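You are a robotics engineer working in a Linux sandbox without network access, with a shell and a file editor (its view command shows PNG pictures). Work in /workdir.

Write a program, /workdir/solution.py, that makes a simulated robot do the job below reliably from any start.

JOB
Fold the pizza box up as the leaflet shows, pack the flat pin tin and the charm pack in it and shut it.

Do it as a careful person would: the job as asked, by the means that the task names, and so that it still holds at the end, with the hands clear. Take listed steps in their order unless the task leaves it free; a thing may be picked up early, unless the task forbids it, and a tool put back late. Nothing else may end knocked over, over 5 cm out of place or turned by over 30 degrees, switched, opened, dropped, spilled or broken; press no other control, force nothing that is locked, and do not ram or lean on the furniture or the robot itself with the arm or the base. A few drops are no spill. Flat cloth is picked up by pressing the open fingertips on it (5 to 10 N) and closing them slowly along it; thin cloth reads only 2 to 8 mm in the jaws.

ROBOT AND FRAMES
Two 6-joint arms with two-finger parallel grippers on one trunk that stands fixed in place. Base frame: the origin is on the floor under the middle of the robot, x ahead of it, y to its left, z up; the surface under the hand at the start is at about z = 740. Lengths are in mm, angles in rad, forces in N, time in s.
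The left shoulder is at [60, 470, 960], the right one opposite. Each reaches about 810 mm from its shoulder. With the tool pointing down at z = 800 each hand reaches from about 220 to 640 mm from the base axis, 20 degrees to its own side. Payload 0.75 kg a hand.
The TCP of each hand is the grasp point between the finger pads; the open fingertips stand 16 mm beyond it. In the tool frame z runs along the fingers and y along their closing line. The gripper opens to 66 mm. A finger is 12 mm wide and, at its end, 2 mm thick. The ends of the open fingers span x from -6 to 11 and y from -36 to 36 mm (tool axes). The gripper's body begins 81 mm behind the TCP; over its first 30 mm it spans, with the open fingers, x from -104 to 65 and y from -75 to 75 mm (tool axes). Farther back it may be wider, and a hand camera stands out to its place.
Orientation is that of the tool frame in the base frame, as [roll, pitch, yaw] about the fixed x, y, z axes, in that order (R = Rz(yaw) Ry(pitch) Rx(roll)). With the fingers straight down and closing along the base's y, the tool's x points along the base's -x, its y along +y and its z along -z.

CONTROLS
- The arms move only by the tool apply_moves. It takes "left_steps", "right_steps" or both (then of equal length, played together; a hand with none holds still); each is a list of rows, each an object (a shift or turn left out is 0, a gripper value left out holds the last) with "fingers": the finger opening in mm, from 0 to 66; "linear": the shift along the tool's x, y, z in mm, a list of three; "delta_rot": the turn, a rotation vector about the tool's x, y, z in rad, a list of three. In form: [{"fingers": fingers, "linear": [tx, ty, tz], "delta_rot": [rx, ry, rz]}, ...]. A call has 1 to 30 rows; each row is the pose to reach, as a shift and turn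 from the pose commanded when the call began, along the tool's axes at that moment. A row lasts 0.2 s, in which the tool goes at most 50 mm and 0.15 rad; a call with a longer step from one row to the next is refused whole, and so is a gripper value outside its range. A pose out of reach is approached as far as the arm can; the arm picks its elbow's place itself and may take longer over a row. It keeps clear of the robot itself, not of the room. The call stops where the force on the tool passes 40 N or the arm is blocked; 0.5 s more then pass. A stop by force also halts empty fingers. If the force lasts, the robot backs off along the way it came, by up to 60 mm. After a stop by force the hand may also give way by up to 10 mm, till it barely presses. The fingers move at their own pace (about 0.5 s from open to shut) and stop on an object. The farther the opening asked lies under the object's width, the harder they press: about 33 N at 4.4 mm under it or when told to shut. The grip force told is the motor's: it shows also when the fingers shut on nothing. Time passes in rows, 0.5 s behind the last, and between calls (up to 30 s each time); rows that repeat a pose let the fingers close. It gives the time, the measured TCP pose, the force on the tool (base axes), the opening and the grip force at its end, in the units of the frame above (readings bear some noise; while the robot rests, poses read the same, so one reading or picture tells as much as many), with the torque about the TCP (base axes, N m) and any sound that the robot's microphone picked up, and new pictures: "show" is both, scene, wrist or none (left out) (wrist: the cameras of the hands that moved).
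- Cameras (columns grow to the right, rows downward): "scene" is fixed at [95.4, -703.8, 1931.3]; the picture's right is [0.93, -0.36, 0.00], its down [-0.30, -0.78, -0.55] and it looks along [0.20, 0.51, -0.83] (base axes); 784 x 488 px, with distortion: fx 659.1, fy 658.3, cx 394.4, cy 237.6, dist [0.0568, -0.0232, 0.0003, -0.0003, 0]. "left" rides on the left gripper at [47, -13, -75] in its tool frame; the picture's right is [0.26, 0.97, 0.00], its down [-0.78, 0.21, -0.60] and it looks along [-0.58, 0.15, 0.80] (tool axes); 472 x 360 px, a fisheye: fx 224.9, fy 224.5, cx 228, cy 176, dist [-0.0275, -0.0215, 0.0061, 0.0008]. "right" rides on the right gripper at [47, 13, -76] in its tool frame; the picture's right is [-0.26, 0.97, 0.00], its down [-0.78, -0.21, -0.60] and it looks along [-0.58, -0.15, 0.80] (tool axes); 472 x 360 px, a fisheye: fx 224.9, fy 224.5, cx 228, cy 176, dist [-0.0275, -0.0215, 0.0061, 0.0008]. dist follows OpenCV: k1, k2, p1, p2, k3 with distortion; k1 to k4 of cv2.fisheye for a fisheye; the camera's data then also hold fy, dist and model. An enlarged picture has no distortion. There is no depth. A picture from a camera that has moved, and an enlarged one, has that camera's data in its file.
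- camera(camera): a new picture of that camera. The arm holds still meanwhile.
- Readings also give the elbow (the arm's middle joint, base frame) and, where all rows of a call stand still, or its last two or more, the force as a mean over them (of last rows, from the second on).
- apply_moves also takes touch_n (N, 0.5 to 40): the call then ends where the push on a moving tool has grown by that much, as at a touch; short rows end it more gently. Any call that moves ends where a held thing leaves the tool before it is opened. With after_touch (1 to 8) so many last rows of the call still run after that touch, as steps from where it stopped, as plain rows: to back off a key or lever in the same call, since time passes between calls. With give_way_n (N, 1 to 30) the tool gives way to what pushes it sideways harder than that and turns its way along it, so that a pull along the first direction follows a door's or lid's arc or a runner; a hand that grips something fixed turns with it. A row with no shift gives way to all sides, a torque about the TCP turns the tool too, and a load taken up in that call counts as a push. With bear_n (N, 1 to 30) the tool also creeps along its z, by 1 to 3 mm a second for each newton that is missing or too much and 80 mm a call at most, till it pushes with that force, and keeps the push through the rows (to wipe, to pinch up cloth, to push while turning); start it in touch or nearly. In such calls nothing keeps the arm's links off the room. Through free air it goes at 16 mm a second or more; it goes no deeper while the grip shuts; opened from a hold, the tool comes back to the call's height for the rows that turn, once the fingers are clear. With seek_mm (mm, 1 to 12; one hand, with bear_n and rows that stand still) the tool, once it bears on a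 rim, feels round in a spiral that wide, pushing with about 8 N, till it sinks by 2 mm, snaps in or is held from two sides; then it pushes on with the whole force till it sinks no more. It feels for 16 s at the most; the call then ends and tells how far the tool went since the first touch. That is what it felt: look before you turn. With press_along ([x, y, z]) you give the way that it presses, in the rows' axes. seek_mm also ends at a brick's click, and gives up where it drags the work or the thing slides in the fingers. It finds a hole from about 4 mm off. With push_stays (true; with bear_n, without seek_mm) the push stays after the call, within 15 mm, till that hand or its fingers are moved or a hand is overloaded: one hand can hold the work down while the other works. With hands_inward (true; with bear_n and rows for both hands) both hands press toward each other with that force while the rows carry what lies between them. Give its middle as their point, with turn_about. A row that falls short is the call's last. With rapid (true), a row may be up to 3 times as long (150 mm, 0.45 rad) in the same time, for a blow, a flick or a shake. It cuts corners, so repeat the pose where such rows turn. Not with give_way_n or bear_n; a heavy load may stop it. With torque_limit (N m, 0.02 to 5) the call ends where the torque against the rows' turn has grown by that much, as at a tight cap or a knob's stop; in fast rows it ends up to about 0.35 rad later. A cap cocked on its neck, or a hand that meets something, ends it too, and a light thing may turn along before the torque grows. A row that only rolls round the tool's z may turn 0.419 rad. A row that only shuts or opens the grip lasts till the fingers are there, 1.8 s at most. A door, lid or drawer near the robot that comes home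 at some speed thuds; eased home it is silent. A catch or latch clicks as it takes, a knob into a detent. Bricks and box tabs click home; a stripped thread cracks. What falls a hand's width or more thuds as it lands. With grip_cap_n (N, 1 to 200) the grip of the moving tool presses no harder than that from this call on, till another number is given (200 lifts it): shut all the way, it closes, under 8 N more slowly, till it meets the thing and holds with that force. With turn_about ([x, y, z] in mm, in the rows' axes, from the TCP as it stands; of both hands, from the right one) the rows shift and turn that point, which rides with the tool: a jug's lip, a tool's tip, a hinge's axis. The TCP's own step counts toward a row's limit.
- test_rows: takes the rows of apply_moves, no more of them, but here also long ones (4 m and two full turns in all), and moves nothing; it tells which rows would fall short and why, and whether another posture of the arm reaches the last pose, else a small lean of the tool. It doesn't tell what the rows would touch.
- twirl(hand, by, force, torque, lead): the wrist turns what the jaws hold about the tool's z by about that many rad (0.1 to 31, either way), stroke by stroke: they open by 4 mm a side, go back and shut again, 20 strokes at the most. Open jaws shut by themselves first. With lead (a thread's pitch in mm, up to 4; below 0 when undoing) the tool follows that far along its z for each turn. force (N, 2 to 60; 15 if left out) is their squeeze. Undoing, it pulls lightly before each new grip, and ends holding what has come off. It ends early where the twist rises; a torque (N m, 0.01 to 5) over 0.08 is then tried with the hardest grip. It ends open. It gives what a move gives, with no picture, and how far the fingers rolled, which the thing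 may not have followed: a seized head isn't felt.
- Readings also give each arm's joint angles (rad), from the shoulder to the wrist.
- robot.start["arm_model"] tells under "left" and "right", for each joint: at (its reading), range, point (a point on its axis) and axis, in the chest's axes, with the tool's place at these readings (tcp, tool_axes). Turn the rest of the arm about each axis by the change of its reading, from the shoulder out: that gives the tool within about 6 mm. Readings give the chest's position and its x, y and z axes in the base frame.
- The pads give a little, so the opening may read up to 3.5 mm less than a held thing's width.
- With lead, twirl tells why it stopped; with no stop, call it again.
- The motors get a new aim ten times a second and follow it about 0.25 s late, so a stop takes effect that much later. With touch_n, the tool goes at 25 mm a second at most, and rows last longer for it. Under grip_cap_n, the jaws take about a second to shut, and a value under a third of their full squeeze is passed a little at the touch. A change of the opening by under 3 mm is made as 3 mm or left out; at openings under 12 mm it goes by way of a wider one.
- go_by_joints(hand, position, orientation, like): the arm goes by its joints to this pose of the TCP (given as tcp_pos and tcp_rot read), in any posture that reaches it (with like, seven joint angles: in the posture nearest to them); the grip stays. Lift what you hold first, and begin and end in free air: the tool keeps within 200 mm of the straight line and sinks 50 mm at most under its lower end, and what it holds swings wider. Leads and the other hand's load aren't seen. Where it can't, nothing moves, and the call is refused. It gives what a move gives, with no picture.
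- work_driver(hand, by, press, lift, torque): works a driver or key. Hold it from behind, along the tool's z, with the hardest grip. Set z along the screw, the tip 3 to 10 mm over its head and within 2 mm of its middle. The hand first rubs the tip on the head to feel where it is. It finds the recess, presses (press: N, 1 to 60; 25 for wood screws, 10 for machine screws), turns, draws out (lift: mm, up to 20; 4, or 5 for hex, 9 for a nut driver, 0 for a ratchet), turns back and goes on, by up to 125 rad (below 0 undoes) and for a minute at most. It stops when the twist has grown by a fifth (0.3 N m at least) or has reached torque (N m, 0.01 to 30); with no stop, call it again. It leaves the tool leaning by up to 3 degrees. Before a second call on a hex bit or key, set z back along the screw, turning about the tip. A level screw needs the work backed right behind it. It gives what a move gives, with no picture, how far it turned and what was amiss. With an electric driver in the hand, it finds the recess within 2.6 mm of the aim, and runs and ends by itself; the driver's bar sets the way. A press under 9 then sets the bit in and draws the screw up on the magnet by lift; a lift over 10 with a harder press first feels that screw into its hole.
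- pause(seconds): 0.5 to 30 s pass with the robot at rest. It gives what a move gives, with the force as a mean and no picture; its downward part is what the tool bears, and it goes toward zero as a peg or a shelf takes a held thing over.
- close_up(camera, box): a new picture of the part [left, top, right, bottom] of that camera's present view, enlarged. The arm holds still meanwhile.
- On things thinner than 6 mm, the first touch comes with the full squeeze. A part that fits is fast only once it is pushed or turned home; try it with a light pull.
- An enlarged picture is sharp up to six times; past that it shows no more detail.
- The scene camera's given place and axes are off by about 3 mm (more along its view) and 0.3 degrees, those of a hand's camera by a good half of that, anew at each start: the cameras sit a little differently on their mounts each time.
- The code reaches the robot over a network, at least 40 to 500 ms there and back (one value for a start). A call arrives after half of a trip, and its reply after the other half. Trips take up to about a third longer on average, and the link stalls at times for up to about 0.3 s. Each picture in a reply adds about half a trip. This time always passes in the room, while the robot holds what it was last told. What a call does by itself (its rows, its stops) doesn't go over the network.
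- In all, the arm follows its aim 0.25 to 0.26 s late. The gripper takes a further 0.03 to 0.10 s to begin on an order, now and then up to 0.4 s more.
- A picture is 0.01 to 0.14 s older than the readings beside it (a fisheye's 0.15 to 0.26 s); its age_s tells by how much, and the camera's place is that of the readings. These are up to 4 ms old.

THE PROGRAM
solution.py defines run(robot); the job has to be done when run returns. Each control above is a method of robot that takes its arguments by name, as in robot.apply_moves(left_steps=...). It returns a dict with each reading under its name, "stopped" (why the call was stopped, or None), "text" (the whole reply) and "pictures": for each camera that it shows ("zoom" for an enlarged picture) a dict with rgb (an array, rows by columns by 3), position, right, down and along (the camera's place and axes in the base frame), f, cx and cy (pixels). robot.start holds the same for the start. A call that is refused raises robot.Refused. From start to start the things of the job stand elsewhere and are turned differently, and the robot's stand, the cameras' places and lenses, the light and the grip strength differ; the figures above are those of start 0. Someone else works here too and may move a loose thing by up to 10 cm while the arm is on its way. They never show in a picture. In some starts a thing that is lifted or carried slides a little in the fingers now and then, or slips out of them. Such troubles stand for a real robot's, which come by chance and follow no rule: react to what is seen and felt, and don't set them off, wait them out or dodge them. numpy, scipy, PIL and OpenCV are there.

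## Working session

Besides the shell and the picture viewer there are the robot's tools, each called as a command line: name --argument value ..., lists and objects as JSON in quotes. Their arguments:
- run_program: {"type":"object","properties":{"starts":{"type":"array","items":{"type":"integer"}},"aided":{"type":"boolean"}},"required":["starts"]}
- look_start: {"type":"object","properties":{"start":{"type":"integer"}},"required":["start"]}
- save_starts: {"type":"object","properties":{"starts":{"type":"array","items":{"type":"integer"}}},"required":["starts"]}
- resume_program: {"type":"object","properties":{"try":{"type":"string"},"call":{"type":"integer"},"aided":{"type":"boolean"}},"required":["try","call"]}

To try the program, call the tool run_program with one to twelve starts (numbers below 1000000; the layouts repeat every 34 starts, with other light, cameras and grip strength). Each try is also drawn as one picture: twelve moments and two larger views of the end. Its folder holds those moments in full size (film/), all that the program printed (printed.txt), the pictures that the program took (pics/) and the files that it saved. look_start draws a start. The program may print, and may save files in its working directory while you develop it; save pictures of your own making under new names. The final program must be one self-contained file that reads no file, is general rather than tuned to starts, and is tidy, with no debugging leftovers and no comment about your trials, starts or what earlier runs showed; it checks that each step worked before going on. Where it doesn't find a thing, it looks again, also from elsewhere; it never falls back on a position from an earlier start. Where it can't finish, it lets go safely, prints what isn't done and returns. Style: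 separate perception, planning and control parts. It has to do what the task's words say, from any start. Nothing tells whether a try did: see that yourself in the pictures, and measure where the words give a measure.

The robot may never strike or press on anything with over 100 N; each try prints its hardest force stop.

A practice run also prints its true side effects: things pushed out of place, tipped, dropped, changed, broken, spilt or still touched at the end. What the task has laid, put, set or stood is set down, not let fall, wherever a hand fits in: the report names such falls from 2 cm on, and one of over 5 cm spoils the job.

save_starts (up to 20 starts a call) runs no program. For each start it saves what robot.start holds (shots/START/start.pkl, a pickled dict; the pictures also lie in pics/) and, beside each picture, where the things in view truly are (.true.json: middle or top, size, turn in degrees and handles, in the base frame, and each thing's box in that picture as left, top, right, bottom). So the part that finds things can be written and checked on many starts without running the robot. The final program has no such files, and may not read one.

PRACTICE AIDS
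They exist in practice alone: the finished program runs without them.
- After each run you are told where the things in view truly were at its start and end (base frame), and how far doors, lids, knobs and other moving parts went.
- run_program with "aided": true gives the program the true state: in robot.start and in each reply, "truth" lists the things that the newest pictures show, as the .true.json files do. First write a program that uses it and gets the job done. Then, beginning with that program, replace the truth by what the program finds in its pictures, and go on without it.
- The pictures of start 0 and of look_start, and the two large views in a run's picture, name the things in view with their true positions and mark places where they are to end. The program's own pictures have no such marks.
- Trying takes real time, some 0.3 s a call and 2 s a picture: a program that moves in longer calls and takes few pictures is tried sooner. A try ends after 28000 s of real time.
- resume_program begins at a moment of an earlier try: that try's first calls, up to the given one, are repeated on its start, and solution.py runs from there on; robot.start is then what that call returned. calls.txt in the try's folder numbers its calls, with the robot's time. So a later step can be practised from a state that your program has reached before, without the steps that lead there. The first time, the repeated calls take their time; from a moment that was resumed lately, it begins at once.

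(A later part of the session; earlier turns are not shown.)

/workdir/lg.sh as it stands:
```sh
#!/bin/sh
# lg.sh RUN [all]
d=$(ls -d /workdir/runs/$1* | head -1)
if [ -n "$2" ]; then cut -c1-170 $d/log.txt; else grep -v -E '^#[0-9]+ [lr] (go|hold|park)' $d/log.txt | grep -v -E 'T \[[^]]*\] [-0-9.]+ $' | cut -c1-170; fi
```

```bash
cd /workdir && sed -n 296,510p src/d_plan.py
```

```text
        def best():
            return first_in_reach(arm, (plan(*p) for p in ((13, 15), (13, 20), (10, 25), (5, 30), (0, 30), (0, 38), (0, 45), (0, 52))))
        self.approach(arm, best()[0][0])
        come, over, back = best()
        self.move(arm, *come, *over)
        self.rig.insist(arm, most)
        self.move(arm, *back)
        self.stand_back(arm)
        splayed = {ear: -8 for ear, side in BOX.parent.items() if side == crease.name and self.fold(ear) < 10}
        self.review(arm, {crease.name: max(rest_after(target), min(target - 5, 84)), **splayed})

    def turn_ear(self, arm, s, end, target=167.):
        """Turns an ear of a raised side in, well past its place, with a finger that stands upright behind it."""
        side, ear = sided('side', s), sided('front ear' if end > 0 else 'back ear', s)

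        def plan(lean, tilt0):
            start, stance = self.fold(ear), Stance(s * X, end * Y, lean, 0)

            def step(fold, wall=82., **more):
                at = BOX.place(ear, vec(s * 104, end * 131.5, 0), {side: wall, ear: fold})[0]
                at = np.maximum(at - s * X * np.interp(fold, (85, 100), (0, 2.4)), (-np.inf, -np.inf, 13))
                return stance.step(at, np.interp(fold, (50, 100, 150), (tilt0, 0, -12)), np.interp(fold, (95, 125), (66, 0)), **more)
            over = [step(start - 28, pace=15)] + [step(a, pace=8) for a in np.linspace(start - 15, target, 20)] + [Step(wait=1)]
            back = [step(a, 77, pace=12) for a in np.linspace(target, rest_after(target) - 15, 8)]
            return [over[0].moved(70 * Z + s * 22 * X)], over, back + [back[-1].moved(80 * Z + end * 30 * Y, 20)]

        def best():
            return first_in_reach(arm, (plan(*p) for p in ((30, 16), (24, 16), (18, 16), (30, 10), (35, 6), (40, 3), (45, 0), (52, 0))))
        self.approach(arm, best()[0][0])
        _, over, back = best()
        self.move(arm, *over, grip_cap_n=25)
        if norm(arm.miss()) > 12:
            raise Stopped('the finger did not get round with the ear')
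        self.move(arm, *back)
        self.stand_back(arm, back=0)
        self.review(arm, {ear: 87, side: 74})

    def on_strip(self, wall, top, inner, lever, clear=16., inward=0., down=0., entry=-10., pace=7.):
        """The step that puts the inner fingertip under the end of the front strip or, once that is steep, on its outer face.

        lever: its distance from the last crease; clear: the room between the front wall and the outer finger.
        """
        slope, folds = wall + top + inner, dict(zip(BOX.STRIP, (wall, top, inner)))
        x = np.interp(slope, (30, 75), (entry, -10))
        at = BOX.place('inner wall', vec(x, 152.5 + lever if slope > 77 else 200, -1.2), folds)[0]
        at += vec(0, 1.2, 0) if slope > 77 else vec(0, -1.3, -11)
        at[2] = max(at[2], 4)
        span = max(BOX.place('front wall', vec(0, 149, 0), folds)[0][1] + np.interp(slope, (85, 105), (2, clear)) - at[1], 0)
        tilt = np.clip(deg(np.arctan2(at[2] - 38, span)), 0, np.interp(slope, (130, 150), (35, 50))) if slope > 120 else 35
        return Stance(Y, -X, np.interp(slope, (100, 200), (8, 28)), 8).step(
            at, tilt, min(span / np.cos(rad(tilt)), 66), -1, push=-inward * Y - down * Z, pace=pace)

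    def raise_strip(self, entry):
        """Gets a finger under the end of the straight front strip and stands it up."""
        def first():
            return self.on_strip(*map(self.fold, BOX.STRIP), 36, entry=entry)
        self.approach(self.left, first().moved(20 * Y + 60 * Z))
        wall, top, inner = map(self.fold, BOX.STRIP)
        self.move(self.left, first().moved(14 * Y, 15), first().moved(5 * Y, 10),
                  *[self.on_strip(a, top + 6, inner + 6, 36, entry=entry, pace=8) for a in np.linspace(wall, 90, 18)],
                  self.on_strip(90, top + 6, inner + 6, 16, pace=5))

    def raise_hook(self):
        """Stands the front wall up with the outer finger, when the strip is bent already, and brings the inner one over it."""
        crease = Crease('front wall', -10)

        def step(fold, opening=66.):
            return Stance(Y, -X, 15, 8).step(crease.at(fold, crease.width - 37), np.interp(fold, (50, 90), (42, 50)), opening,
                                             push=6 * crease.normal(fold), pace=6)
        self.approach(self.left, step(self.fold('front wall')).moved(35 * Y + 60 * Z))
        wall = self.fold('front wall')
        self.move(self.left, step(wall).moved(8 * Y, 10), *map(step, np.linspace(wall, 90, 8)),
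                  *[step(90, opening) for opening in np.linspace(62, 34, 8)])

    def roll_over(self, entry):
        """Stands the front wall up and rolls the rest of the strip over the ears.

        The wall has to stay upright till its top lies on the ears, or the inner wall comes down on them. After that the
        outer finger keeps clear, as a strip that is pinched half way down jams.
        """
        def follow(*keys):
            steps = [self.on_strip(90, *key) for a, b in zip(keys, keys[1:]) for key in np.linspace(a, b, 6)[1:]]
            self.move(self.left, *steps, Step(wait=2))
            if norm(self.left.miss()) > 15:
                raise Stopped('the strip did not roll over')
        top, inner = self.fold('wall top'), self.fold('inner wall')
        if top + inner < 50:
            self.raise_strip(entry)
            lever, clear, force = 16, 12, 18
        else:
            self.raise_hook()
            lever, clear, force = 11, 0, 24
        level = 95, inner + 8, lever, clear, 5, force
        follow((top + 6, inner + 6, 16, clear, 5, 0), (70, inner + 8, lever, clear, 6, .65 * force), level)
        follow(level, (95, inner / 2 + 35, 24, 16, 3, 13), (92, 62, 36, 16, 2, 9))

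    def latch(self):
        """Squeezes the rolled wall low down till its tabs are over their slots, and rocks the grip to work them in."""
        arm = self.left

        def step(tilt, thickness=10., **more):
            at = vec(-10, 98, 51) - 34 * vec(0, np.sin(rad(tilt)), np.cos(rad(tilt)))
            return Stance(Y, -X, 28 - .7 * tilt, 8).step(at, tilt, thickness - 34 * np.sin(rad(tilt)), pace=6, **more)
        self.park(self.right)
        for _ in range(3):
            self.move(arm, step(-15, 27), Step(fingers=0, wait=4), step(0, fingers=0, push=-4 * Z, wait=1), grip_cap_n=200)
            if arm.opening < 10.5:
                break
        self.move(arm, step(-20, fingers=0, push=-14 * Z, wait=2), Step(fingers=30, push=self.NO_PUSH, wait=2),
                  step(0, 66).moved(33 * Y, 8), step(0, 66).moved(33 * Y + 60 * Z, 15))
        self.park(arm)
        self.review(arm, {'front wall': 90, 'wall top': 78, 'inner wall': 101, 'side+': 89, 'side-': 89}, 1.5)

    def press_wall(self, x):
        """Presses the latched front wall home with the back of a finger, laid across it."""
        arm, step = self.left, self.BEFORE.step((x, 78, 52.5), 55, 0, pace=3)
        self.approach(arm, step.moved(60 * Z))
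        self.move(arm, step.moved(8 * Z, 10), step, Step(push=-25 * Z, wait=2))
        self.move(arm, Step(push=self.NO_PUSH), step.moved(15 * Z, 8), step.moved(70 * Z))
        self.review(arm, {'front wall': 90, 'wall top': 90, 'inner wall': 90}, 1.)

    def twist(self, name, point, heading, closing, lower_lid):
        """Takes a panel on the rim of the lifted lid by its faces and turns it up about its crease."""
        arm, target = self.right, 118.

        def step(fold, level=1., out=0., **more):
            folds = {'back wall': self.fold('back wall') * level, 'lid': self.fold('lid') * level, name: fold}
            at, R = BOX.place(name, point - out * heading, folds)
            return Step(at, R @ frame(heading, closing), point=vec(5, 0, FINGER_END), **more)

        def level(fold):
            return np.interp(fold, (20, 100), (1, 0)) if lower_lid else 1
        self.rig.go(arm, step(self.fold(name), out=80, fingers=40))
        start, rest = self.fold(name), rest_after(target) - 4
        self.move(arm, step(start, out=45, pace=15), step(start, pace=8), Step(fingers=0, wait=4), grip_cap_n=200)
        if not 1.2 < arm.opening < 5:
            raise Stopped('the jaws missed the card')
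        self.move(arm, *[step(a, level(a), pace=16) for a in np.linspace(start, target, 18)], Step(wait=1))
        self.move(arm, *[step(a, level(target), pace=18) for a in np.linspace(target, rest, 8)], Step(fingers=24, wait=2),
                  step(rest, level(target), 45, pace=10), step(rest, level(target), 90))
        self.stand_back(arm)
        self.review(arm, {name: rest, 'lid': 6 if lower_lid else self.fold('lid') - 2})

    def under_lid(self, wall, lid, reach, off=1.5, ahead=0., up=0., pace=8.):
        """The step that puts the shut fingers under the lid, that far from its crease."""
        at, R = BOX.place('lid', vec(0, -146 - reach, -off), {'back wall': wall, 'lid': lid})
        at[2] = max(at[2], 2.6)
        tilt = min(np.interp(at[2], (2, 20, 45, 60), (49, 57, 66, 70)), np.interp(wall + lid, (110, 180), (70, 25)))
        return self.BEHIND.step(at, tilt, 0, push=ahead * Y + up * R @ Z, pace=pace)

    def lift_lid(self, wall, lid, share):
        """Lifts the lid by its end till the hand fits under it, and slides down to its root. The back wall takes a share of the turn."""
        start, steep = wall + lid, max(wall + lid, 67)

        def folds(slope):
            return vec(wall, lid) + vec(share, 1 - share) * (slope - start)
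        return ([self.under_lid(*folds(a), np.interp(a, (15, 45, 65), (176, 165, 140)), ahead=np.interp(a, (10, 35), (3, 1)), pace=10)
                 for a in np.r_[2:21:1.5, 24:67:4] if a > start]
                + [self.under_lid(*folds(steep), reach, up=100 / reach, pace=10) for reach in (110, 80, 60, 45, 32)]), folds(steep)

    def raise_lid(self):
        """Gets under the lid's end, lifts it and stands the back wall up by the lid's root."""
        arm, step = self.right, self.under_lid
        self.approach(arm, step(0, 0, 250, -100))
        self.move(arm, step(0, 0, 235, -14, pace=15), step(0, 0, 228, -5, pace=4), step(0, 0, 222, pace=4),
                  step(0, 0, 182, pace=5), step(0, 0, 176, ahead=4, pace=3))
        self.move(arm, *self.lift_lid(0, 0, 0)[0],
                  *[step(a, np.interp(a, (0, 20, 45, 72), (67, 58, 48, 41)), 32, up=4, pace=5) for a in np.linspace(0, 70, 13)])
        self.move(arm, step(50, 35, 32), step(25, 30, 40, 15), step(25, 30, 70, 40, pace=15), step(25, 30, 150, 110, pace=20))
        self.release(self.left, {'back wall': 24, 'lid': 18})

    @staticmethod
    def on_lid(wall, lid, reach, off=0.):
        return BOX.place('lid', vec(0, -146 - reach, -off), {'back wall': wall, 'lid': lid})[0]

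    def straddle(self, upper, lower, ahead, down=0., pace=4.):
        """The step that puts one fingertip on the back wall and the other one on the lid."""
        span = upper - lower
        return self.BEHIND.step(lower, deg(np.arctan2(span[2], span[1])), min(norm(span), 66), push=ahead * Y - down * Z, pace=pace)

    def pitch_lid(self, gape, ahead, down, span=66.):
        """The step in which the open fingers, with the lower one where it is on the back wall, keep the lid that far from shut."""
        lower, reaches = vec(0, -98, np.clip(self.right.pose()[0][2], 26, 46)), (25, 45, 70)
        reach = np.interp(span, [norm(self.on_lid(90, 90 - gape, r) - lower) for r in reaches], reaches)
        return self.straddle(self.on_lid(90, 90 - gape, reach), lower, ahead, down)

    def felt_gape(self):
        """How far the lid is from shut, by the upper finger that lies on it."""
        lower, R = self.right.pose()
        span = lower - 2 * self.right.point[1] * R[:, 1] - self.on_lid(90, 70, 0)
        return deg(np.arctan2(span[2], span[1]))

    def on_flap(self, gape, flap, tilt, off=0., inward=0., down=0., pace=4.):
        """The step that puts a pad on the outside of the flap."""
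        at, R = BOX.place('flap', vec(0, -357.7, -off), {'back wall': 90, 'lid': 90 - gape, 'flap': flap})
        return self.BEFORE.step(at, tilt, 50, push=inward * R @ Z - down * Z, pace=pace)

    def lower_lid(self):
        """Against a finger before the front wall, stands the back wall up and brings the wings down into the box."""
        left, right, stop = self.left, self.right, self.BEFORE.step((0, 100, 38), 58, 0, pace=4)
        self.approach(left, stop.moved(vec(0, 50, 70)))
        self.move(left, stop.moved(12 * Y, 15), stop)
        wall, lid = self.fold('back wall'), self.fold('lid')
        below, (lift, lifted), rise = self.under_lid(wall, lid, 165, 20, pace=15), self.lift_lid(wall, lid, .5), []
        self.rig.go(right, below.moved(-70 * Y))
        self.move(right, below, *lift)
        for a, b in np.linspace(lifted, (90, 42), 12):
            upper, tilt = self.on_lid(a, b, 32, 1.5), rad(np.interp(a, (75, 90), (66, 63)))
            lower = upper - np.interp(a, (40, 65), (.01, 50)) * vec(0, np.cos(tilt), np.sin(tilt))
            rise.append(self.straddle(upper, lower, np.interp(a, (30, 90), (2, 6)), pace=5))
        self.rig.play({right: rise, left: [Step(wait=4), Step(push=-2 * Y, wait=3), Step(push=-5 * Y)]})
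        if max(norm(left.miss()), norm(right.miss())) > 9:
            raise Stopped('the back wall did not stand up')
        self.move(right, *[self.pitch_lid(gape, 7, 2, span) for gape, span in np.linspace((46, 53), (38, 66), 4)])
        self.move(right, *[self.pitch_lid(gape, 7, 3) for gape in (34, 30, 25)])
```

```bash
cd /workdir && cat src/c_ctl.py
```

```text
# ======================================================================== control

class Stopped(Exception):
    """A manoeuvre did not go as planned; it may be tried again."""


class Step:
    """A place in the box's frame for the working point of a hand to go to. What is left out stays as it is.

    R: the tool's axes; push: the force to exert; point: the working point in the tool frame; pace: mm for each row.
    """

    def __init__(self, at=None, R=None, push=None, fingers=None, point=None, pace=40., wait=0):
        self.at, self.R, self.push, self.fingers, self.point = at, R, push, fingers, point
        self.pace, self.wait = pace, wait

    def moved(self, shift, pace=40.):
        return Step(self.at + shift, self.R, None, self.fingers, self.point, pace)


class Arm:
    """Leads a point of one hand along true places, and aims past them by what sag, friction and a push take away."""
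    SAG = vec(0, -2.3, -.1, 0, .3, 0), vec(0, 57.8, 21.9, 108, 55, -148)
    FRICTION = vec(2.7, 5, 6.1, 2.7, 5, 3.8), vec(.2, .585, .5, .23, .1, .06)
    STIFFNESS = vec(250, 260, 500, 55, 100, 30)

    def __init__(self, name, world, reply):
        self.name, self.world, self.chain = name, world, world.chains[name]
        self.toward = Y if name == 'left' else -Y
        self.point, self.push, self.fingers = vec(5, 0, FINGER_END), np.zeros(3), 66.
        self.way, self.trim = np.zeros(6), np.zeros((2, 6))
        self.read(reply)
        self.command, self.goal, self.lost = self.reading, self.q, True

    def read(self, reply):
        name = self.name
        if name + '_tcp_pos' in reply:
            self.reading = vec(*reply[name + '_tcp_pos']), Rotation.from_euler('xyz', reply[name + '_tcp_rot']).as_matrix()
            self.q = self.chain.inverse(*self.reading, np.delete(reply[name + '_joint angles'], 2) * self.chain.mirror)
            self.opening = reply[name + '_opening']

    def pose(self, q=None):
        """The true place of the working point and the tool's true axes."""
        p, R = self.world.into_box(*self.world.tool(self.name, self.q if q is None else q))
        return p + R @ self.point, R

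    def aim(self):
        return self.pose(self.goal)

    def miss(self):
        return self.pose()[0] - self.aim()[0]

    def joints(self, p, R, near):
        o, B = self.world.box()
        return self.world.readings(self.name, o + B @ p, B @ R, near)

    def levers(self, q, point, push):
        return self.chain.levers(q, point, self.world.box()[1] @ push)

    def band(self, q, point, push):
        """The middle and the half width of the band in which each joint comes to rest off its command."""
        bend = self.SAG[1] * self.chain.weight_levers(q) - 1000 * self.levers(q, point, push) / self.STIFFNESS
        return (self.SAG[0] + bend) / 1000, (self.FRICTION[0] + self.FRICTION[1] * np.abs(bend)) / 1000

    def reaches(self, steps):
        """Whether the arm gets through these steps with room to spare in all joints, and is never nearly stretched."""
        now = (*self.aim(), self.point, np.zeros(3))
        for step in steps:
            at, R, point, push = now = [old if new is None else new
                                        for old, new in zip(now, (step.at, step.R, step.point, step.push))]
            q = self.joints(at - R @ point, R, None)
            middle, half = self.band(q, point, push)
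            if q[2] < .73 or (q - middle - half < Chain.LOW + .05).any() or (q - middle + half > Chain.HIGH - .02).any():
                return False
        return True

    def shares(self):
        return np.array([1 + self.way, 1 - self.way]) / 2

    def rows(self, steps):
        """The commanded poses and openings for these steps, one for each row."""
        rows, last = [], self.command
        for step in steps:
            self.point = self.point if step.point is None else step.point
            (p0, R0), f0 = self.aim(), self.push
            p1, R1, f1 = (old if new is None else np.asarray(new, float)
                          for old, new in ((p0, step.at), (R0, step.R), (f0, step.push)))
            self.fingers = self.fingers if step.fingers is None else step.fingers
            swing = rotvec(R0.T @ R1)
            count = int(max(norm(p1 - p0) / step.pace, norm(swing) / min(.13, step.pace / 150), norm(f1 - f0) / 4)) + 1
            for share in np.arange(1, count + 1) / count:
                R = R0 @ turn(swing * share)
                q = self.joints(p0 + (p1 - p0) * share - R @ self.point, R, self.goal)
                self.way = np.clip(self.way + (q - self.goal) / .002, -1, 1)
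                self.goal, self.push = q, f0 + (f1 - f0) * share
                middle, half = self.band(q, self.point, self.push)
                p, R = self.chain.forward(q - middle + self.way * half - (self.shares() * self.trim).sum(0))[:2]
                rest = rotvec(last[1].T @ R)
                parts = int(max(norm(p - last[0]) / 48, norm(rest) / .145)) + 1
                rows += [(last[0] + (p - last[0]) * k / parts, last[1] @ turn(rest * k / parts), self.fingers)
                         for k in range(1, parts + 1)]
                last = p, R
            rows += [(*last, self.fingers)] * step.wait
        return rows

    def relative(self, rows):
        p0, R0 = self.command
        return [dict(linear=((p - p0) @ R0).tolist(), delta_rot=rotvec(R0.T @ R).tolist(), fingers=float(f)) for p, R, f in rows]

    def halted(self, for_good):
        """After a stop the robot commands the pose that it has, with an allowance for sag."""
        self.command = self.chain.forward(self.q - .73 * self.band(self.q, self.point, np.zeros(3))[0])[:2]
        self.lost = True
        if for_good:
            self.goal, self.push = self.q, np.zeros(3)

    def learn(self):
        """Notes, after a free move, by how much each joint missed on its present way."""
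        self.trim = np.clip(self.trim + .4 * self.shares() * (self.q - self.goal), -.006, .006)


class Rig:
    """The robot: plays steps with one hand or both and takes pictures."""
    MOST_ROWS = 30

    def __init__(self, robot, world):
        self.robot, self.world, self.clicks = robot, world, 0
        self.arms = [Arm(name, world, robot.start) for name in ('left', 'right')]
        self.last = self.arms[0]

    def call(self, control, **arguments):
        try:
            reply = getattr(self.robot, control)(**arguments)
        except self.robot.Refused as refusal:
            raise Stopped(f'a call was refused: {refusal}')
        self.clicks += reply['text'].partition('heard:')[2].count('click')
        for arm in self.arms:
            arm.read(reply)
        return reply

    def play(self, plans, carrying=False, **options):
        """Plays each arm's steps, all at once. Card that slides out from between the jaws is no reason to stop."""
        rows, self.last = {arm: arm.rows(steps) for arm, steps in plans.items()}, next(iter(plans))
        while any(rows.values()):
            length = max(map(len, rows.values()))
            rows = {arm: r + r[-1:] * (length - len(r)) for arm, r in rows.items()}
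            done = min(length, self.MOST_ROWS)
            reply = self.call('apply_moves', **{arm.name + '_steps': arm.relative(r[:done]) for arm, r in rows.items()}, **options)
            if reply['stopped']:
                rows = {arm: rows.get(arm, [(*arm.command, arm.fingers)] * length) for arm in self.arms}
                slid = re.search(r'row (\d+).*held thing left', reply['stopped'])
                for arm in self.arms:
                    arm.halted(for_good=carrying or not slid)
                if carrying or not slid:
                    raise Stopped(reply['stopped'])
                done = min(int(slid[1]), done) - 1
            elif 'out of reach' in reply['text']:
                for arm in rows:
                    arm.halted(for_good=True)
                raise Stopped('a pose was out of reach')
            else:
                for arm, r in rows.items():
                    arm.command = r[done - 1][:2]
            rows = {arm: r[done:] for arm, r in rows.items()}

    def move(self, arm, *steps, **options):
        self.play({arm: steps}, **options)

    def go(self, arm, step, over=100.):
        """Takes a hand to a step's place in free air: up, across at that height or higher, and down."""
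        arm.point = vec(5, 0, FINGER_END)
        at, steps = arm.aim()[0], []
        if arm.push.any():
            steps += [Step(push=np.zeros(3)), Step(at + 15 * Z, pace=8)]
        if at[2] < over:
            steps.append(Step(at + max(over - at[2], 15) * Z, pace=25))
        end = arm.joints(step.at - step.R @ step.point, step.R, arm.goal)
        if abs(end[5] - arm.goal[5]) > 1.5:
            # The shortest turn might take the wrist past the end of its range.
            steps.append(Step(np.maximum((at + step.at) / 2, (-np.inf, -np.inf, over)), arm.pose((arm.goal + end) / 2)[1]))
        if step.at[2] < over:
            steps.append(step.moved((over - step.at[2]) * Z))
        self.move(arm, *steps, step.moved(0, 25 if step.at[2] < over else 40))
        arm.learn()

    def insist(self, arm, most):
        """Pushes harder, up to that force, till the hand has got to its aim."""
        along = unit(arm.push)
        give = 1000 * (arm.levers(arm.q, arm.point, along) ** 2 / arm.STIFFNESS).sum()
        while -arm.miss() @ along > .8 and norm(arm.push) < most - .01:
            force = norm(arm.push) + max(2, -arm.miss() @ along / give)
            self.move(arm, Step(push=along * min(force, most), wait=1))

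    def sync(self, arm, lift=15.):
        """Makes the commanded pose known exactly, by going to one in the free air just above the present pose."""
        p, R = arm.reading[0] + lift * Z, arm.reading[1]
        self.call('go_by_joints', hand=arm.name, position=p.tolist(), like=np.insert(arm.q * arm.chain.mirror, 2, 0).tolist(),
                  orientation=Rotation.from_matrix(R).as_euler('xyz').tolist())
        arm.command, arm.goal, arm.push, arm.lost = (p, R), arm.q, np.zeros(3), False
        middle, half = arm.band(arm.q, arm.point, arm.push)
        arm.way = np.clip((arm.chain.inverse(p, R, arm.q) - arm.q + middle) / half, -1, 1)

    def picture(self, name):
        return View(self.call('camera', camera=name)['pictures'][name])
```

```bash
cd /workdir && grep -n "def roll_over" -A 62 runs/101_start30/solution.py | head -90; ls runs | tail -30
```

```text
1190:    def roll_over(self, entry):
1191-        """Gets a finger under the lifted front strip, stands the front wall up and rolls the strip over the ears."""
1192-        arm = self.left
1193-
1194-        def through(*keys):
1195-            return [self.on_strip((90, *k[:2]), *k[2:]) for a, b in zip(keys, keys[1:]) for k in np.linspace(a, b, 6)[1:]]
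1196-        # The wall top has to fold first and press the ears down: the weaker the next crease is, the closer the finger pushes.
1197-        far, middle, near, force = (36, 20, 12, 22) if self.fold('wall top') + self.fold('inner wall') < 40 else (12, 10, 8, 25)
1198-        self.approach(arm, self.on_strip([*map(self.fold, BOX.STRIP)], far, 0, entry).moved(20 * Y + 60 * Z))
1199-        wall, top, inner = map(self.fold, BOX.STRIP)
1200-        start = self.on_strip((wall, top, inner), far, 0, entry)
1201-        self.move(arm, start.moved(14 * Y, 15), start.moved(5 * Y, 10),
1202-                  *[self.on_strip((a, top + 6, inner + 6), far, 0, entry, 8) for a in np.linspace(wall, 90, 18)], grip_cap_n=200)
1203-        level = (95, inner + 8, near, force)
1204-        self.move(arm, *through((top + 6, inner + 6, far, 4), (top / 2 + 40, inner + 10, middle, 10), (70, inner + 8, near, 17), level),
1205-                  Step(wait=2))
1206-        if norm(arm.miss()) < 12:
1207-            self.move(arm, *through(level, (95, inner / 2 + 35, 24, 13), (92, 62, 36, 9)))
1208-        if norm(arm.miss()) > 12:
1209-            raise Stopped('the strip did not roll over')
1210-
1211-    def latch(self):
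1212-        """Squeezes the rolled wall low down till its tabs are over their slots, and rocks the grip to work them in."""
1213-        arm = self.left
1214-
1215-        def step(tilt, thickness=10., **more):
1216-            at = vec(-10, 98, 51) - 34 * vec(0, np.sin(rad(tilt)), np.cos(rad(tilt)))
1217-            return Stance(Y, -X, 28 - .7 * tilt, 8).step(at, tilt, thickness - 34 * np.sin(rad(tilt)), pace=6, **more)
1218-        self.park(self.right)
1219-        for _ in range(3):
1220-            self.move(arm, step(-15, 27), Step(fingers=0, wait=4), step(0, fingers=0, push=-4 * Z, wait=1), grip_cap_n=200)
1221-            if arm.opening < 10.5:
1222-                break
1223-        self.move(arm, step(-20, fingers=0, push=-14 * Z, wait=2), Step(fingers=30, push=self.NO_PUSH, wait=2),
1224-                  step(0, 66).moved(33 * Y, 8), step(0, 66).moved(33 * Y + 60 * Z, 15))
1225-        self.park(arm)
1226-        self.review(arm, {'front wall': 90, 'wall top': 78, 'inner wall': 101, 'side+': 89, 'side-': 89}, 1.5)
1227-
1228-    def press_wall(self, x):
1229-        """Presses the latched front wall home with the back of a finger, laid across it."""
1230-        arm, step = self.left, self.BEFORE.step((x, 78, 52.5), 55, 0, pace=3)
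1231-        self.approach(arm, step.moved(60 * Z))
1232-        self.move(arm, step.moved(8 * Z, 10), step, Step(push=-25 * Z, wait=2))
1233-        self.move(arm, Step(push=self.NO_PUSH), step.moved(15 * Z, 8), step.moved(70 * Z))
1234-        self.review(arm, {'front wall': 90, 'wall top': 90, 'inner wall': 90}, 1.)
1235-
1236-    def twist(self, name, point, heading, closing, lower_lid):
1237-        """Takes a panel on the rim of the lifted lid by its faces and turns it up about its crease."""
1238-        arm, target = self.right, 118.
1239-
1240-        def step(fold, level=1., out=0., **more):
1241-            folds = {'back wall': self.fold('back wall') * level, 'lid': self.fold('lid') * level, name: fold}
1242-            at, R = BOX.place(name, point - out * heading, folds)
1243-            return Step(at, R @ frame(heading, closing), point=vec(5, 0, FINGER_END), **more)
1244-
1245-        def level(fold):
1246-            return np.interp(fold, (20, 100), (1, 0)) if lower_lid else 1
1247-        self.rig.go(arm, step(self.fold(name), out=80, fingers=40))
1248-        start, rest = self.fold(name), rest_after(target) - 4
1249-        self.move(arm, step(start, out=45, pace=15), step(start, pace=8), Step(fingers=0, wait=4), grip_cap_n=200)
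1250-        if not 1.2 < arm.opening < 5:
1251-            raise Stopped('the jaws missed the card')
1252-        self.move(arm, *[step(a, level(a), pace=16) for a in np.linspace(start, target, 18)], Step(wait=1))
086_start6
086_start7
087_start2
087_start6
088_start2
089_start2
090_start2
091_start2
092_start2
093_start2
094_start10
094_start11
094_start13
094_start6
095_start10
095_start18
095_start28
095_start30
095_start4
095_start8
096_start18
097_start18
098_start30
099_start30
100_start30
101_start30
102_start18
103_start30
104_start30
105_start30
```

```bash
cd /workdir && grep -n "def on_strip" -A 18 runs/101_start30/solution.py; for r in 101_start30 102_start18 103_start30 104_start30 105_start30; do echo == $r; ./lg.sh $r all | cut -c1-190 | head -50; done
```

```text
1175:    def on_strip(self, folds, lever, force=0., entry=-10., pace=7.):
1176-        """The step that puts the inner fingertip under the end of the front strip or, once that is steep, on its outer face."""
1177-        slope, folds = sum(folds), dict(zip(BOX.STRIP, folds))
1178-        x = np.interp(slope, (30, 75), (entry, -10))
1179-        at, R = BOX.place('inner wall', vec(x, 152.5 + lever if slope > 77 else 200, -1.2), folds)
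1180-        at += vec(0, 1.2, 0) if slope > 77 else vec(0, -1.3, -11)
1181-        at[2] = max(at[2], 4)
1182-        # The outer finger keeps clear: a wall that is pushed past upright levers the ears away, and a pinched strip jams.
1183-        span = max(BOX.place('front wall', vec(0, 149, 0), folds)[0][1] + np.interp(slope, (85, 105), (2, 16)) - at[1], 0)
1184-        tilt = np.clip(np.arctan2(at[2] - 28, span), 0, rad(35)) if slope > 120 else rad(35)
1185-        way = R @ Z + Y * np.interp(slope, (110, 140), (0, .5))
1186-        way[1] = min(way[1], np.interp(slope, (205, 240), (0, -.2)))
1187-        return Stance(Y, -X, np.interp(slope, (100, 200), (8, 28)), 8).step(
1188-            at, deg(tilt), min(span / np.cos(tilt), 66), -1, push=force * way, pace=pace)
1189-
1190-    def roll_over(self, entry):
1191-        """Gets a finger under the lifted front strip, stands the front wall up and rolls the strip over the ears."""
1192-        arm = self.left
1193-
== 101_start30
===== fold_front
#146 r release [ -0. -66.  93.] err [-1.3  2.2  2.4] F [-4. -0. -8.] o 20.1
  #148 S0 lift r n190 q0.92 T [ 410. -105.] -2.4 E [-0.4 -0.4 -0.2] side-=73(+1) side+=78(+1) front ear-=86(-1) front ear+=89(-1) back ear-=86(+0) back ear+=84(+0)
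#149 r go [ -20. -270.  150.] err [-0.3 -0.2  1.1] F [11.  4. -1.] o 65.6
#150 l go [ 35. 134.  78.] err [ 0.6 -2.   1.4] F [ 4. -2.  5.] o 40.0
  #152 S1 hold l n253 q0.83 T [ 410. -105.] -2.6 E [ 0.1 -0.5 -0.1] 
#153 l hold [ 35. 134.   3.] err [ 2.4 -2.6 -0.1] F [-12.   7.  26.] o 40.1
#154 r go [-99. -55. 106.] err [-0.3  2.  -0.7] F [-7. -7.  3.] o 37.7
  #156 S2 tip_base r n260 q0.75 T [ 410. -105.] -2.5 E [-0.8 -0.8 -0.3] 
#157 r tip_base [-99. -55.  26.] err [2.8 1.5 0.7] F [5. 1. 4.] o 2.0
#158 r tip_base [-99. -54.  34.] err [ 2.3  0.4 -0.7] F [2. 0. 3.] o 1.9
#159 r tip_base [-99. -54. 104.] err [ 1.6 -0.9 -0.2] F [-1. -2. -8.] o 35.9
#160 l release [ 35. 134.  93.] err [ 0.8 -3.2  3.4] F [-2. -1. -8.] o 40.0
  #162 S3 lift l n276 q0.77 h0.38 T [ 408. -105.] -3.1 E [-0.  -1.2 -0. ] side-=84(-0) front wall=8(+1)
#163 l go [-45. 164. 150.] err [ 0.9 -0.7  0.6] F [ 0.  0. -7.] o 66.0
  #165 S4 lift l n405 q0.81 h0.74 T [ 408. -105.] -3.1 E [-0.7 -1.8 -0. ] 
#166 l go [-20. 270. 150.] err [ 1.1 -3.  -0.7] F [ 13. -10.  -1.] o 66.0
#167 r go [ -0. -66.  78.] err [-4.2 -0.8 -2.5] F [-10.  -5.   4.] o 19.7
  #169 S5 hold r n180 q0.81 T [ 408. -105.] -3.1 E [-0.4 -0.5 -0. ] 
#170 r hold [ -0. -66.   3.] err [ 0.6  1.6 -0.4] F [-11.  -6.  24.] o 19.7
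#171 l go [116.  60. 107.] err [-5.2  1.7  1.4] F [-19.  16.   2.] o 66.0
  #173 S6 sweep l n232 q0.75 T [ 407. -105.] -3.3 E [-0.9  0.3  0.2] 
#174 l sweep [92. 60. 39.] err [-2.6 -2.8 -0.4] F [ 23. -16.  -7.] o 66.0
#175 l sweep [111.  60. 103.] err [ 0.6 -2.4  5.1] F [-1.  0. -7.] o 66.0
#176 l go [  0.  85. 135.] err [-0.   0.1 -2.8] F [-18.  23.  -3.] o 66.0
  #178 S7 sweep l n345 q0.79 h0.93 T [ 406. -104.] -2.3 E [ 0.1 -0.3  0.2] side+=85(+0)
#179 l go [-10. 218.  64.] err [-1.2  0.8 -1.6] F [ 1. -2.  5.] o 0.0
  #181 S8 roll_over l n256 q0.71 T [ 406. -104.] -2.2 E [-0.5 -1.5  0.2] 
#183 l roll_over [-10.  92.  93.] err [2.1 1.1 1.5] F [-10.  12.   4.] o 22.8
#184 l roll_over [-10.  78.  50.] err [-0.1  1.3 -1.4] F [-8. 14. 24.] o 41.3
#185 l roll_over [-10.  73.  19.] err [ 1.2 -4.5  7.2] F [ 3. -6. 10.] o 40.8
#186 r go [ -20. -270.  150.] err [2.8 3.8 3.5] F [11.  3. -3.] o 65.5
#187 l latch [-10.  98.  17.] err [-1.4 -0.9  0.2] F [  8. -19.  -4.] o 8.2
#189 l latch [-10. 131.  77.] err [-0.2 -0.2  3.5] F [ 0.  1. -8.] o 66.0
#190 l go [-20. 270. 150.] err [-2.   0.4  0.1] F [ 12. -10.  -2.] o 66.0
  #192 S9 latch l n413 q0.75 h0.88 T [ 401. -102.] -1.7 E [ 2.5 -1.6 -0.2] side-=89(+0) side+=89(+0) front ear-=90(-5) front wall=90(-1) wall top=78(+0) inner wall=101(+0
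#193 l go [  0.  78. 112.] err [-0.7 -0.  -2.5] F [0. 1. 4.] o 0.0
  #195 S10 press_wall l n297 q0.74 T [ 401. -102.] -1.7 E [ 0.6 -1.  -0.3] front ear-=90(-5)
  !#196  | heard: click, click
#196 l press_wall [ 0. 78. 52.] err [ 0.8 -1.  -2.6] F [-10.   6.  23.] o 0.0
#197 l press_wall [  0.  78. 122.] err [-0.9 -2.3  2.5] F [-1.  1. -6.] o 0.0
  #199 S11 press_wall l n324 q0.77 h0.95 T [ 401. -102.] -1.6 E [-0.4 -0.3  0.2] wall top=89(+1) inner wall=90(-0)
== state fold_front at call 199 clock 368.7
== 102_start18
#143 l go [-20. 270. 150.] err [ 0.6 -2.5  2.1] F [10. -8. -1.] o 66.0
#144 r go [-99. -30. 106.] err [ 2.3 -0.2 -0.5] F [ 9.  8. -5.] o 36.3
  #146 S0 take_wall r n207 q0.84 T [ 395. -117.] 0.7 E [-0.7  0.3 -0.6] side-=73(-0) side+=75(-0) front ear-=84(-1) front ear+=88(-2) back ear-=83(+1) back ear+=85(+1)
#147 r take_wall [-99. -30.  26.] err [0.9 0.  0.4] F [2. 0. 8.] o 1.8
  !#148  | ight hand out of reach, approached as far as the arm can: row 8 (row 8: the arm can't take that pose from this posture; short by 5.0 mm and 0.035 rad)
#148 r run [-110.   39.   27.] err [0. 0. 0.] F [-5. -9.  6.] o 1.8
^^^^^^^^^^^^^^^
  File "solution.py", line 1663, in play
    try: _play(self,plans,**kw)
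         ~~~~~^^^^^^^^^^^^^^^^^
  File "solution.py", line 822, in play
    raise Stopped('a pose was out of reach')
<run_path>.Stopped: a pose was out of reach

== 103_start30
#146 l go [-20. 270. 150.] err [ 0.5 -3.4  2.2] F [ 12. -10.  -1.] o 66.0
#147 r go [-99. -30. 106.] err [-0.2  0.6  3.6] F [ 8. 10. -1.] o 36.0
  #149 S0 take_wall r n245 q0.80 T [ 410. -105.] -2.4 E [-0.8 -1.2 -0.5] side-=73(+1) side+=78(+0) front ear-=86(-1) front ear+=89(-1) back ear-=86(+0) back ear+=84(+1)
#150 r take_wall [-99. -30.  26.] err [1.5 2.9 1.6] F [4. 1. 7.] o 1.9
#151 r run [-77. -15. 117.] err [-1.6  0.9 -0.7] F [-2. -1. -9.] o 35.9
#152 r back_out [-77. -15. 117.] err [-1.4  1.6  0.6] F [-1. -2. -8.] o 43.9
#153 r go [ -20. -270.  150.] err [-0.9  1.6 -0.8] F [-9. -1. -3.] o 65.8
#154 l back_out [-22. 269. 150.] err [-0.6 -0.7  0.3] F [ 13. -11.  -2.] o 66.0
  #156 S1 take_stock l n420 q0.70 ALT T [ 426. -131.] -25.0 E [ 3.9 32.2  0.1] side-=84(-15) front ear-=86(-12)
  #158 S2 take_stock r n427 q0.79 T [ 426. -131.] -25.0 E [ 0.1 -1.2  0.1] front ear-=86(-12)
===== fold_front
#159 l go [-20. 270. 150.] err [-2.9 -0.4 -1.1] F [-23.  14.  -4.] o 66.0
#160 r go [-100.  -30.  105.] err [ 2.5 -2.1  1.4] F [-6. -9.  2.] o 35.9
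  #162 S3 take_wall r n241 q0.64 T [ 426. -131.] -24.9 E [-1.  -1.4 -0.7] side-=84(-14) front ear-=86(-11)
#163 r take_wall [-100.  -30.   26.] err [-1.7  0.2 -1.4] F [-0. -3.  5.] o 1.9
#164 r tow [-108.  -55.  117.] err [3.6 0.5 0.5] F [-1. -2. -8.] o 35.9
#165 r go [ -0. -55. 135.] err [-0.2  0.1  1.5] F [-11.  -8.  -2.] o 65.8
  #167 S4 tow r n278 q0.74 T [ 400. -106.] -1.0 E [ 0.1  0.6 -0.4] side-=84(-14) front ear-=86(-11)
#168 r release [  6. -55. 225.] err [ 1.7 -2.7  1.5] F [-2. -0. -6.] o 65.8
  #170 S5 lift r n291 q0.79 T [ 400. -106.] -0.9 E [-0.3 -0.2 -0.2] side-=84(-14) front ear-=86(-11)
#171 l go [ 35. 134.  78.] err [ 0.4  0.5 -4.3] F [1. 0. 3.] o 39.8
  #173 S6 hold l n226 q0.68 T [ 400. -106.] -0.9 E [ 0.1 -1.  -0.4] side-=84(-13) front ear-=86(-12)
#174 l hold [ 35. 134.   3.] err [ 3.  -2.3  0.1] F [-3.  4. 23.] o 39.8
#175 r go [-100.  -55.  106.] err [-0.5  0.8 -2.3] F [ 3. -0.  5.] o 35.9
  #177 S7 take_wall r n252 q0.60 T [ 401. -107.] -0.7 E [ 2.8 -0.4  0.2] side-=84(-9) front ear-=86(-11)
#178 r take_wall [-98. -55.  26.] err [ 1.2 -2.4  0.2] F [2. 1. 4.] o 1.9
#179 r tip_base [-98. -54.  34.] err [ 0.7 -3.  -0.8] F [2. 1. 3.] o 1.9
#180 r tip_base [-98. -54. 104.] err [3.3 0.2 1.2] F [-2. -1. -7.] o 35.9
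#181 l release [ 34. 134.  93.] err [-1.6 -3.8  3.8] F [-0.  1. -7.] o 39.8
  #183 S8 lift l n271 q0.79 h0.44 ALT T [ 399. -106.] -0.6 E [ 1.8 -1.6 -0.2] front wall=8(-7)
#184 l go [-45. 164. 150.] err [ 0.9 -4.3  4.8] F [-0.  0. -8.] o 65.8
  #186 S9 lift l n418 q0.76 h0.76 T [ 399. -106.] -0.6 E [ 1.  -2.1  0.1] front ear-=85(-9)
#187 l go [-20. 270. 150.] err [-0.6 -0.3  0.7] F [ 12. -10.  -2.] o 65.8
#188 r go [ -0. -66.  78.] err [-0.9 -2.6 -2.6] F [0. 1. 5.] o 19.7
  #190 S10 hold r n181 q0.86 T [ 399. -106.] -0.8 E [ 0.4 -0.7  0.3] front ear-=85(-9)
#191 r hold [ -0. -66.   3.] err [-1.   2.3 -0.6] F [-12.  -8.  27.] o 19.7
#192 l go [115.  60. 108.] err [-3.6  2.4  0.6] F [-18.  17.   0.] o 65.8
  #194 S11 sweep l n203 q0.79 T [ 399. -105.] -0.6 E [-0.  -0.4  0. ] front ear-=85(-9)
#195 l sweep [92. 60. 39.] err [-2.4 -3.5  0.3] F [ 24. -18.  -8.] o 66.0
#196 l sweep [111.  60. 103.] err [ 1.9 -1.7  5.8] F [-1.  0. -6.] o 65.8
#197 l go [  0.  85. 135.] err [-0.3 -0.5 -2.1] F [-3.  6. -7.] o 65.8
  #199 S12 sweep l n357 q0.67 h0.85 T [ 398. -104.] 0.4 E [ 0.2 -0.6  0.1] side+=85(+0) front ear-=85(-10)
#200 l go [-10. 218.  64.] err [-1.4 -0.1 -3.7] F [ 1. -1.  4.] o 0.0
  #202 S13 roll_over l n247 q0.69 T [ 398. -103.] 0.5 E [ 0.4 -2.  -0. ] front ear-=85(-10)
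#204 l roll_over [-10.  93.  93.] err [ 3.1 -1.5  2.2] F [-9. 12.  4.] o 22.4
#205 l roll_over [-10.  78.  50.] err [-0.3  1.2 -2. ] F [-8. 13. 22.] o 43.4
#206 l roll_over [-10.  73.  19.] err [ 4.3 -8.3 22.5] F [ 1. -2. 20.] o 41.0
PRINT Trying again to fold the front wall and latch it: the strip did not roll over
#207 l back_out [-10.  73.  19.] err [ 2.3 -2.3  4.7] F [ 4. -7.  8.] o 49.1
#208 l go [-20. 270. 150.] err [-0.1  0.3  0.3] F [11. -9. -3.] o 66.0
== 104_start30
415.7 [392.7, -16.9, 799.0]
417.3 [392.8, -17.4, 798.5] 41.8 [81.5, 71.1, 45.7, 100.9, 100.8, 92.0, 92.0] [398.0, -3.0, 766.0]
419.0 [392.9, -17.5, 798.4] 41.8 [82.0, 70.9, 46.1, 100.9, 100.8, 92.0, 92.0] [398.0, -3.0, 766.0]
420.6 [393.0, -17.6, 797.9] 41.7 [82.3, 70.9, 46.4, 100.5, 100.5, 92.0, 92.0] [398.0, -4.0, 766.0]
422.2 [392.8, -17.8, 797.1] 41.5 [82.5, 70.9, 47.0, 100.0, 100.0, 92.0, 92.0] [398.0, -4.0, 766.0]
423.8 [393.0, -17.9, 796.2] 41.5 [82.8, 70.5, 48.2, 99.5, 99.5, 91.9, 91.9] [398.0, -4.0, 766.0]
425.5 [393.1, -17.8, 795.2] 41.3 [83.1, 69.8, 50.0, 98.8, 98.8, 91.9, 91.9] [398.0, -4.0, 766.0]
427.1 [393.0, -17.8, 794.1] 41.5 [83.3, 69.0, 52.3, 98.0, 98.0, 91.9, 91.9] [398.0, -4.0, 766.0]
== 105_start30
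===== fold_front
#146 r release [ -0. -66.  93.] err [-0.9  2.8  2.6] F [-3.  0. -7.] o 20.1
  #148 S0 lift r n190 q0.89 T [ 410. -105.] -2.4 E [-0.3 -0.4 -0.4] side-=73(+1) side+=78(+1) front ear-=86(-1) front ear+=89(-1) back ear-=86(+1) back ear+=84(+0)
#149 r go [ -20. -270.  150.] err [-0.2  1.   1. ] F [12.  2. -3.] o 65.6
#150 l go [ 35. 134.  78.] err [ 0.5 -1.7  1.7] F [ 2. -2.  4.] o 40.0
  #152 S1 hold l n257 q0.83 T [ 410. -105.] -2.6 E [ 0.  -0.3 -0.3] 
#153 l hold [ 35. 134.   3.] err [ 4.2 -1.6 -0.1] F [-12.  10.  26.] o 40.1
#154 r go [-99. -55. 106.] err [ 0.2  1.1 -0.1] F [-7. -8.  3.] o 37.7
  #156 S2 take_wall r n261 q0.79 T [ 410. -105.] -2.5 E [-0.7 -0.9 -0.2] 
#157 r take_wall [-99. -55.  26.] err [ 1.9  1.1 -0. ] F [4. 2. 3.] o 2.0
#158 r tip_base [-99. -54.  34.] err [ 2.2 -0.  -0.9] F [2. 1. 4.] o 1.9
#159 r tip_base [-99. -54. 104.] err [ 2.8 -1.1  0.6] F [-2. -2. -8.] o 35.9
#160 l release [ 36. 134.  93.] err [ 1.5 -2.7  3.1] F [-1. -0. -8.] o 40.0
  #162 S3 lift l n276 q0.77 h0.50 T [ 406. -106.] -3.0 E [ 0.2 -0.9  0. ] side-=84(-0) front wall=8(+1)
#163 l go [-45. 164. 150.] err [1.3 0.5 0.6] F [ 0.  1. -7.] o 66.0
  #165 S4 lift l n404 q0.82 h0.71 T [ 406. -106.] -3.0 E [ 0.5 -0.3 -0.1] 
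#166 l go [-20. 270. 150.] err [ 1.2 -2.8 -0.5] F [13. -9. -1.] o 66.0
#167 r go [ -0. -66.  78.] err [-2.9 -1.1 -2.6] F [-6. -3.  4.] o 19.7
  #169 S5 hold r n180 q0.84 T [ 406. -106.] -3.0 E [-0.3 -0.5 -0.1] 
#170 r hold [ -0. -66.   3.] err [ 1.5  0.8 -0.3] F [-1. -2. 24.] o 19.9
#171 l go [116.  60. 108.] err [-4.2  1.7  1.1] F [-18.  16.   1.] o 66.0
  #173 S6 sweep l n234 q0.78 T [ 406. -106.] -3.2 E [-1.1  0.1  0.2] 
#174 l sweep [92. 60. 39.] err [-3.1 -3.2 -0.5] F [ 23. -15.  -8.] o 66.0
#175 l sweep [111.  60. 103.] err [ 1.  -2.9  4.1] F [-1.  0. -7.] o 66.0
#176 l go [  0.  85. 135.] err [-0.5 -1.  -2.3] F [-18.  22.  -2.] o 66.0
  #178 S7 sweep l n359 q0.72 h0.87 T [ 404. -104.] -2.2 E [-0.3 -1.8  0.4] side+=85(-0)
== state preroll at call 178 clock 310.8
#179 l go [-10. 218.  64.] err [-1.6  2.7 -2.4] F [ 2. -2.  4.] o 0.0
  #181 S8 raise_strip l n255 q0.71 T [ 404. -104.] -2.2 E [-0.2 -2.7  0.4] 
#183 l raise_strip [-10.  97.  74.] err [ 0.4  1.2 -2.1] F [1. 1. 5.] o 18.4
      [90.5, 5.4, 4.2, 90.4, 90.1, 83.7, 85.3]
#187 l follow [-10.  76.  59.] err [ 1.9 -1.8  6.3] F [-3. 10. 11.] o 39.3
      [101.2, 31.0, 10.6, 143.4, 139.3, 73.0, 71.8]
#191 l follow [-10.  75.  49.] err [ 1.4 -4.9  8.9] F [-5. 14. 16.] o 36.7
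      [101.3, 55.3, 9.3, 138.0, 138.1, 71.9, 71.9]
#195 l follow [-10.  71.  37.] err [ 1.8 -3.6 19.9] F [-13.  26.  22.] o 42.7
      [103.0, 58.6, 7.8, 146.1, 146.8, 72.5, 71.5]
  !#199 stopped in row 2 (left hand): the force on the tool passed its limit a | n row 2 (left hand): the force on the tool passed its limit at 40 N (the readings are fro
#199 l follow [-8. 67. 57.] err [0. 0. 0.] F [-2.  3.  3.] o 43.9
PRINT Trying again to fold the front wall and latch it: stopped in row 2 (left hand): the force on the tool passed its limit at 40 N (the readings are from after the stop
#200 l back_out [-8. 67. 57.] err [ 1.   0.6 -0.4] F [-2.  6. 10.] o 50.8
#201 l go [-20. 270. 150.] err [-2.3  1.7  0.2] F [ 11. -11.  -2.] o 66.0
#203 r back_out [  2. -65.   3.] err [2.2 0.  1. ] F [-4. -2.  3.] o 27.9
#204 r go [ -20. -270.  150.] err [ 0.6 -0.6  2.8] F [11.  3. -2.] o 66.0
  #207 S9 take_stock l n405 q0.63 h0.68 ALT T [ 406. -106.] -2.4 E [-1.1 -0.3  0.1] side-=71(+3) side+=71(+4) front wall=60(-15) wall top=32(+10) inner wall=1(+37)
  #209 S10 take_stock r n538 q0.75 h0.52 T [ 406. -106.] -2.4 E [-0.4 -0.8  0. ] front wall=60(-15) wall top=32(+10) inner wall=1(+37)
#210 r go [ -0. -66.  78.] err [-4.  -2.2 -1.6] F [-6. -4.  4.] o 20.2
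  #212 S11 hold r n194 q0.77 T [ 406. -106.] -2.2 E [-0.2 -0.6 -0.1] front wall=60(-15) wall top=32(+10) inner wall=1(+37)
#213 r hold [ -0. -66.   3.] err [-0.2  2.1 -0.6] F [-7. -6. 26.] o 20.2
#214 l go [-119.   60.  106.] err [-1.6  0.4  0.8] F [-9. 17. -1.] o 66.0
```

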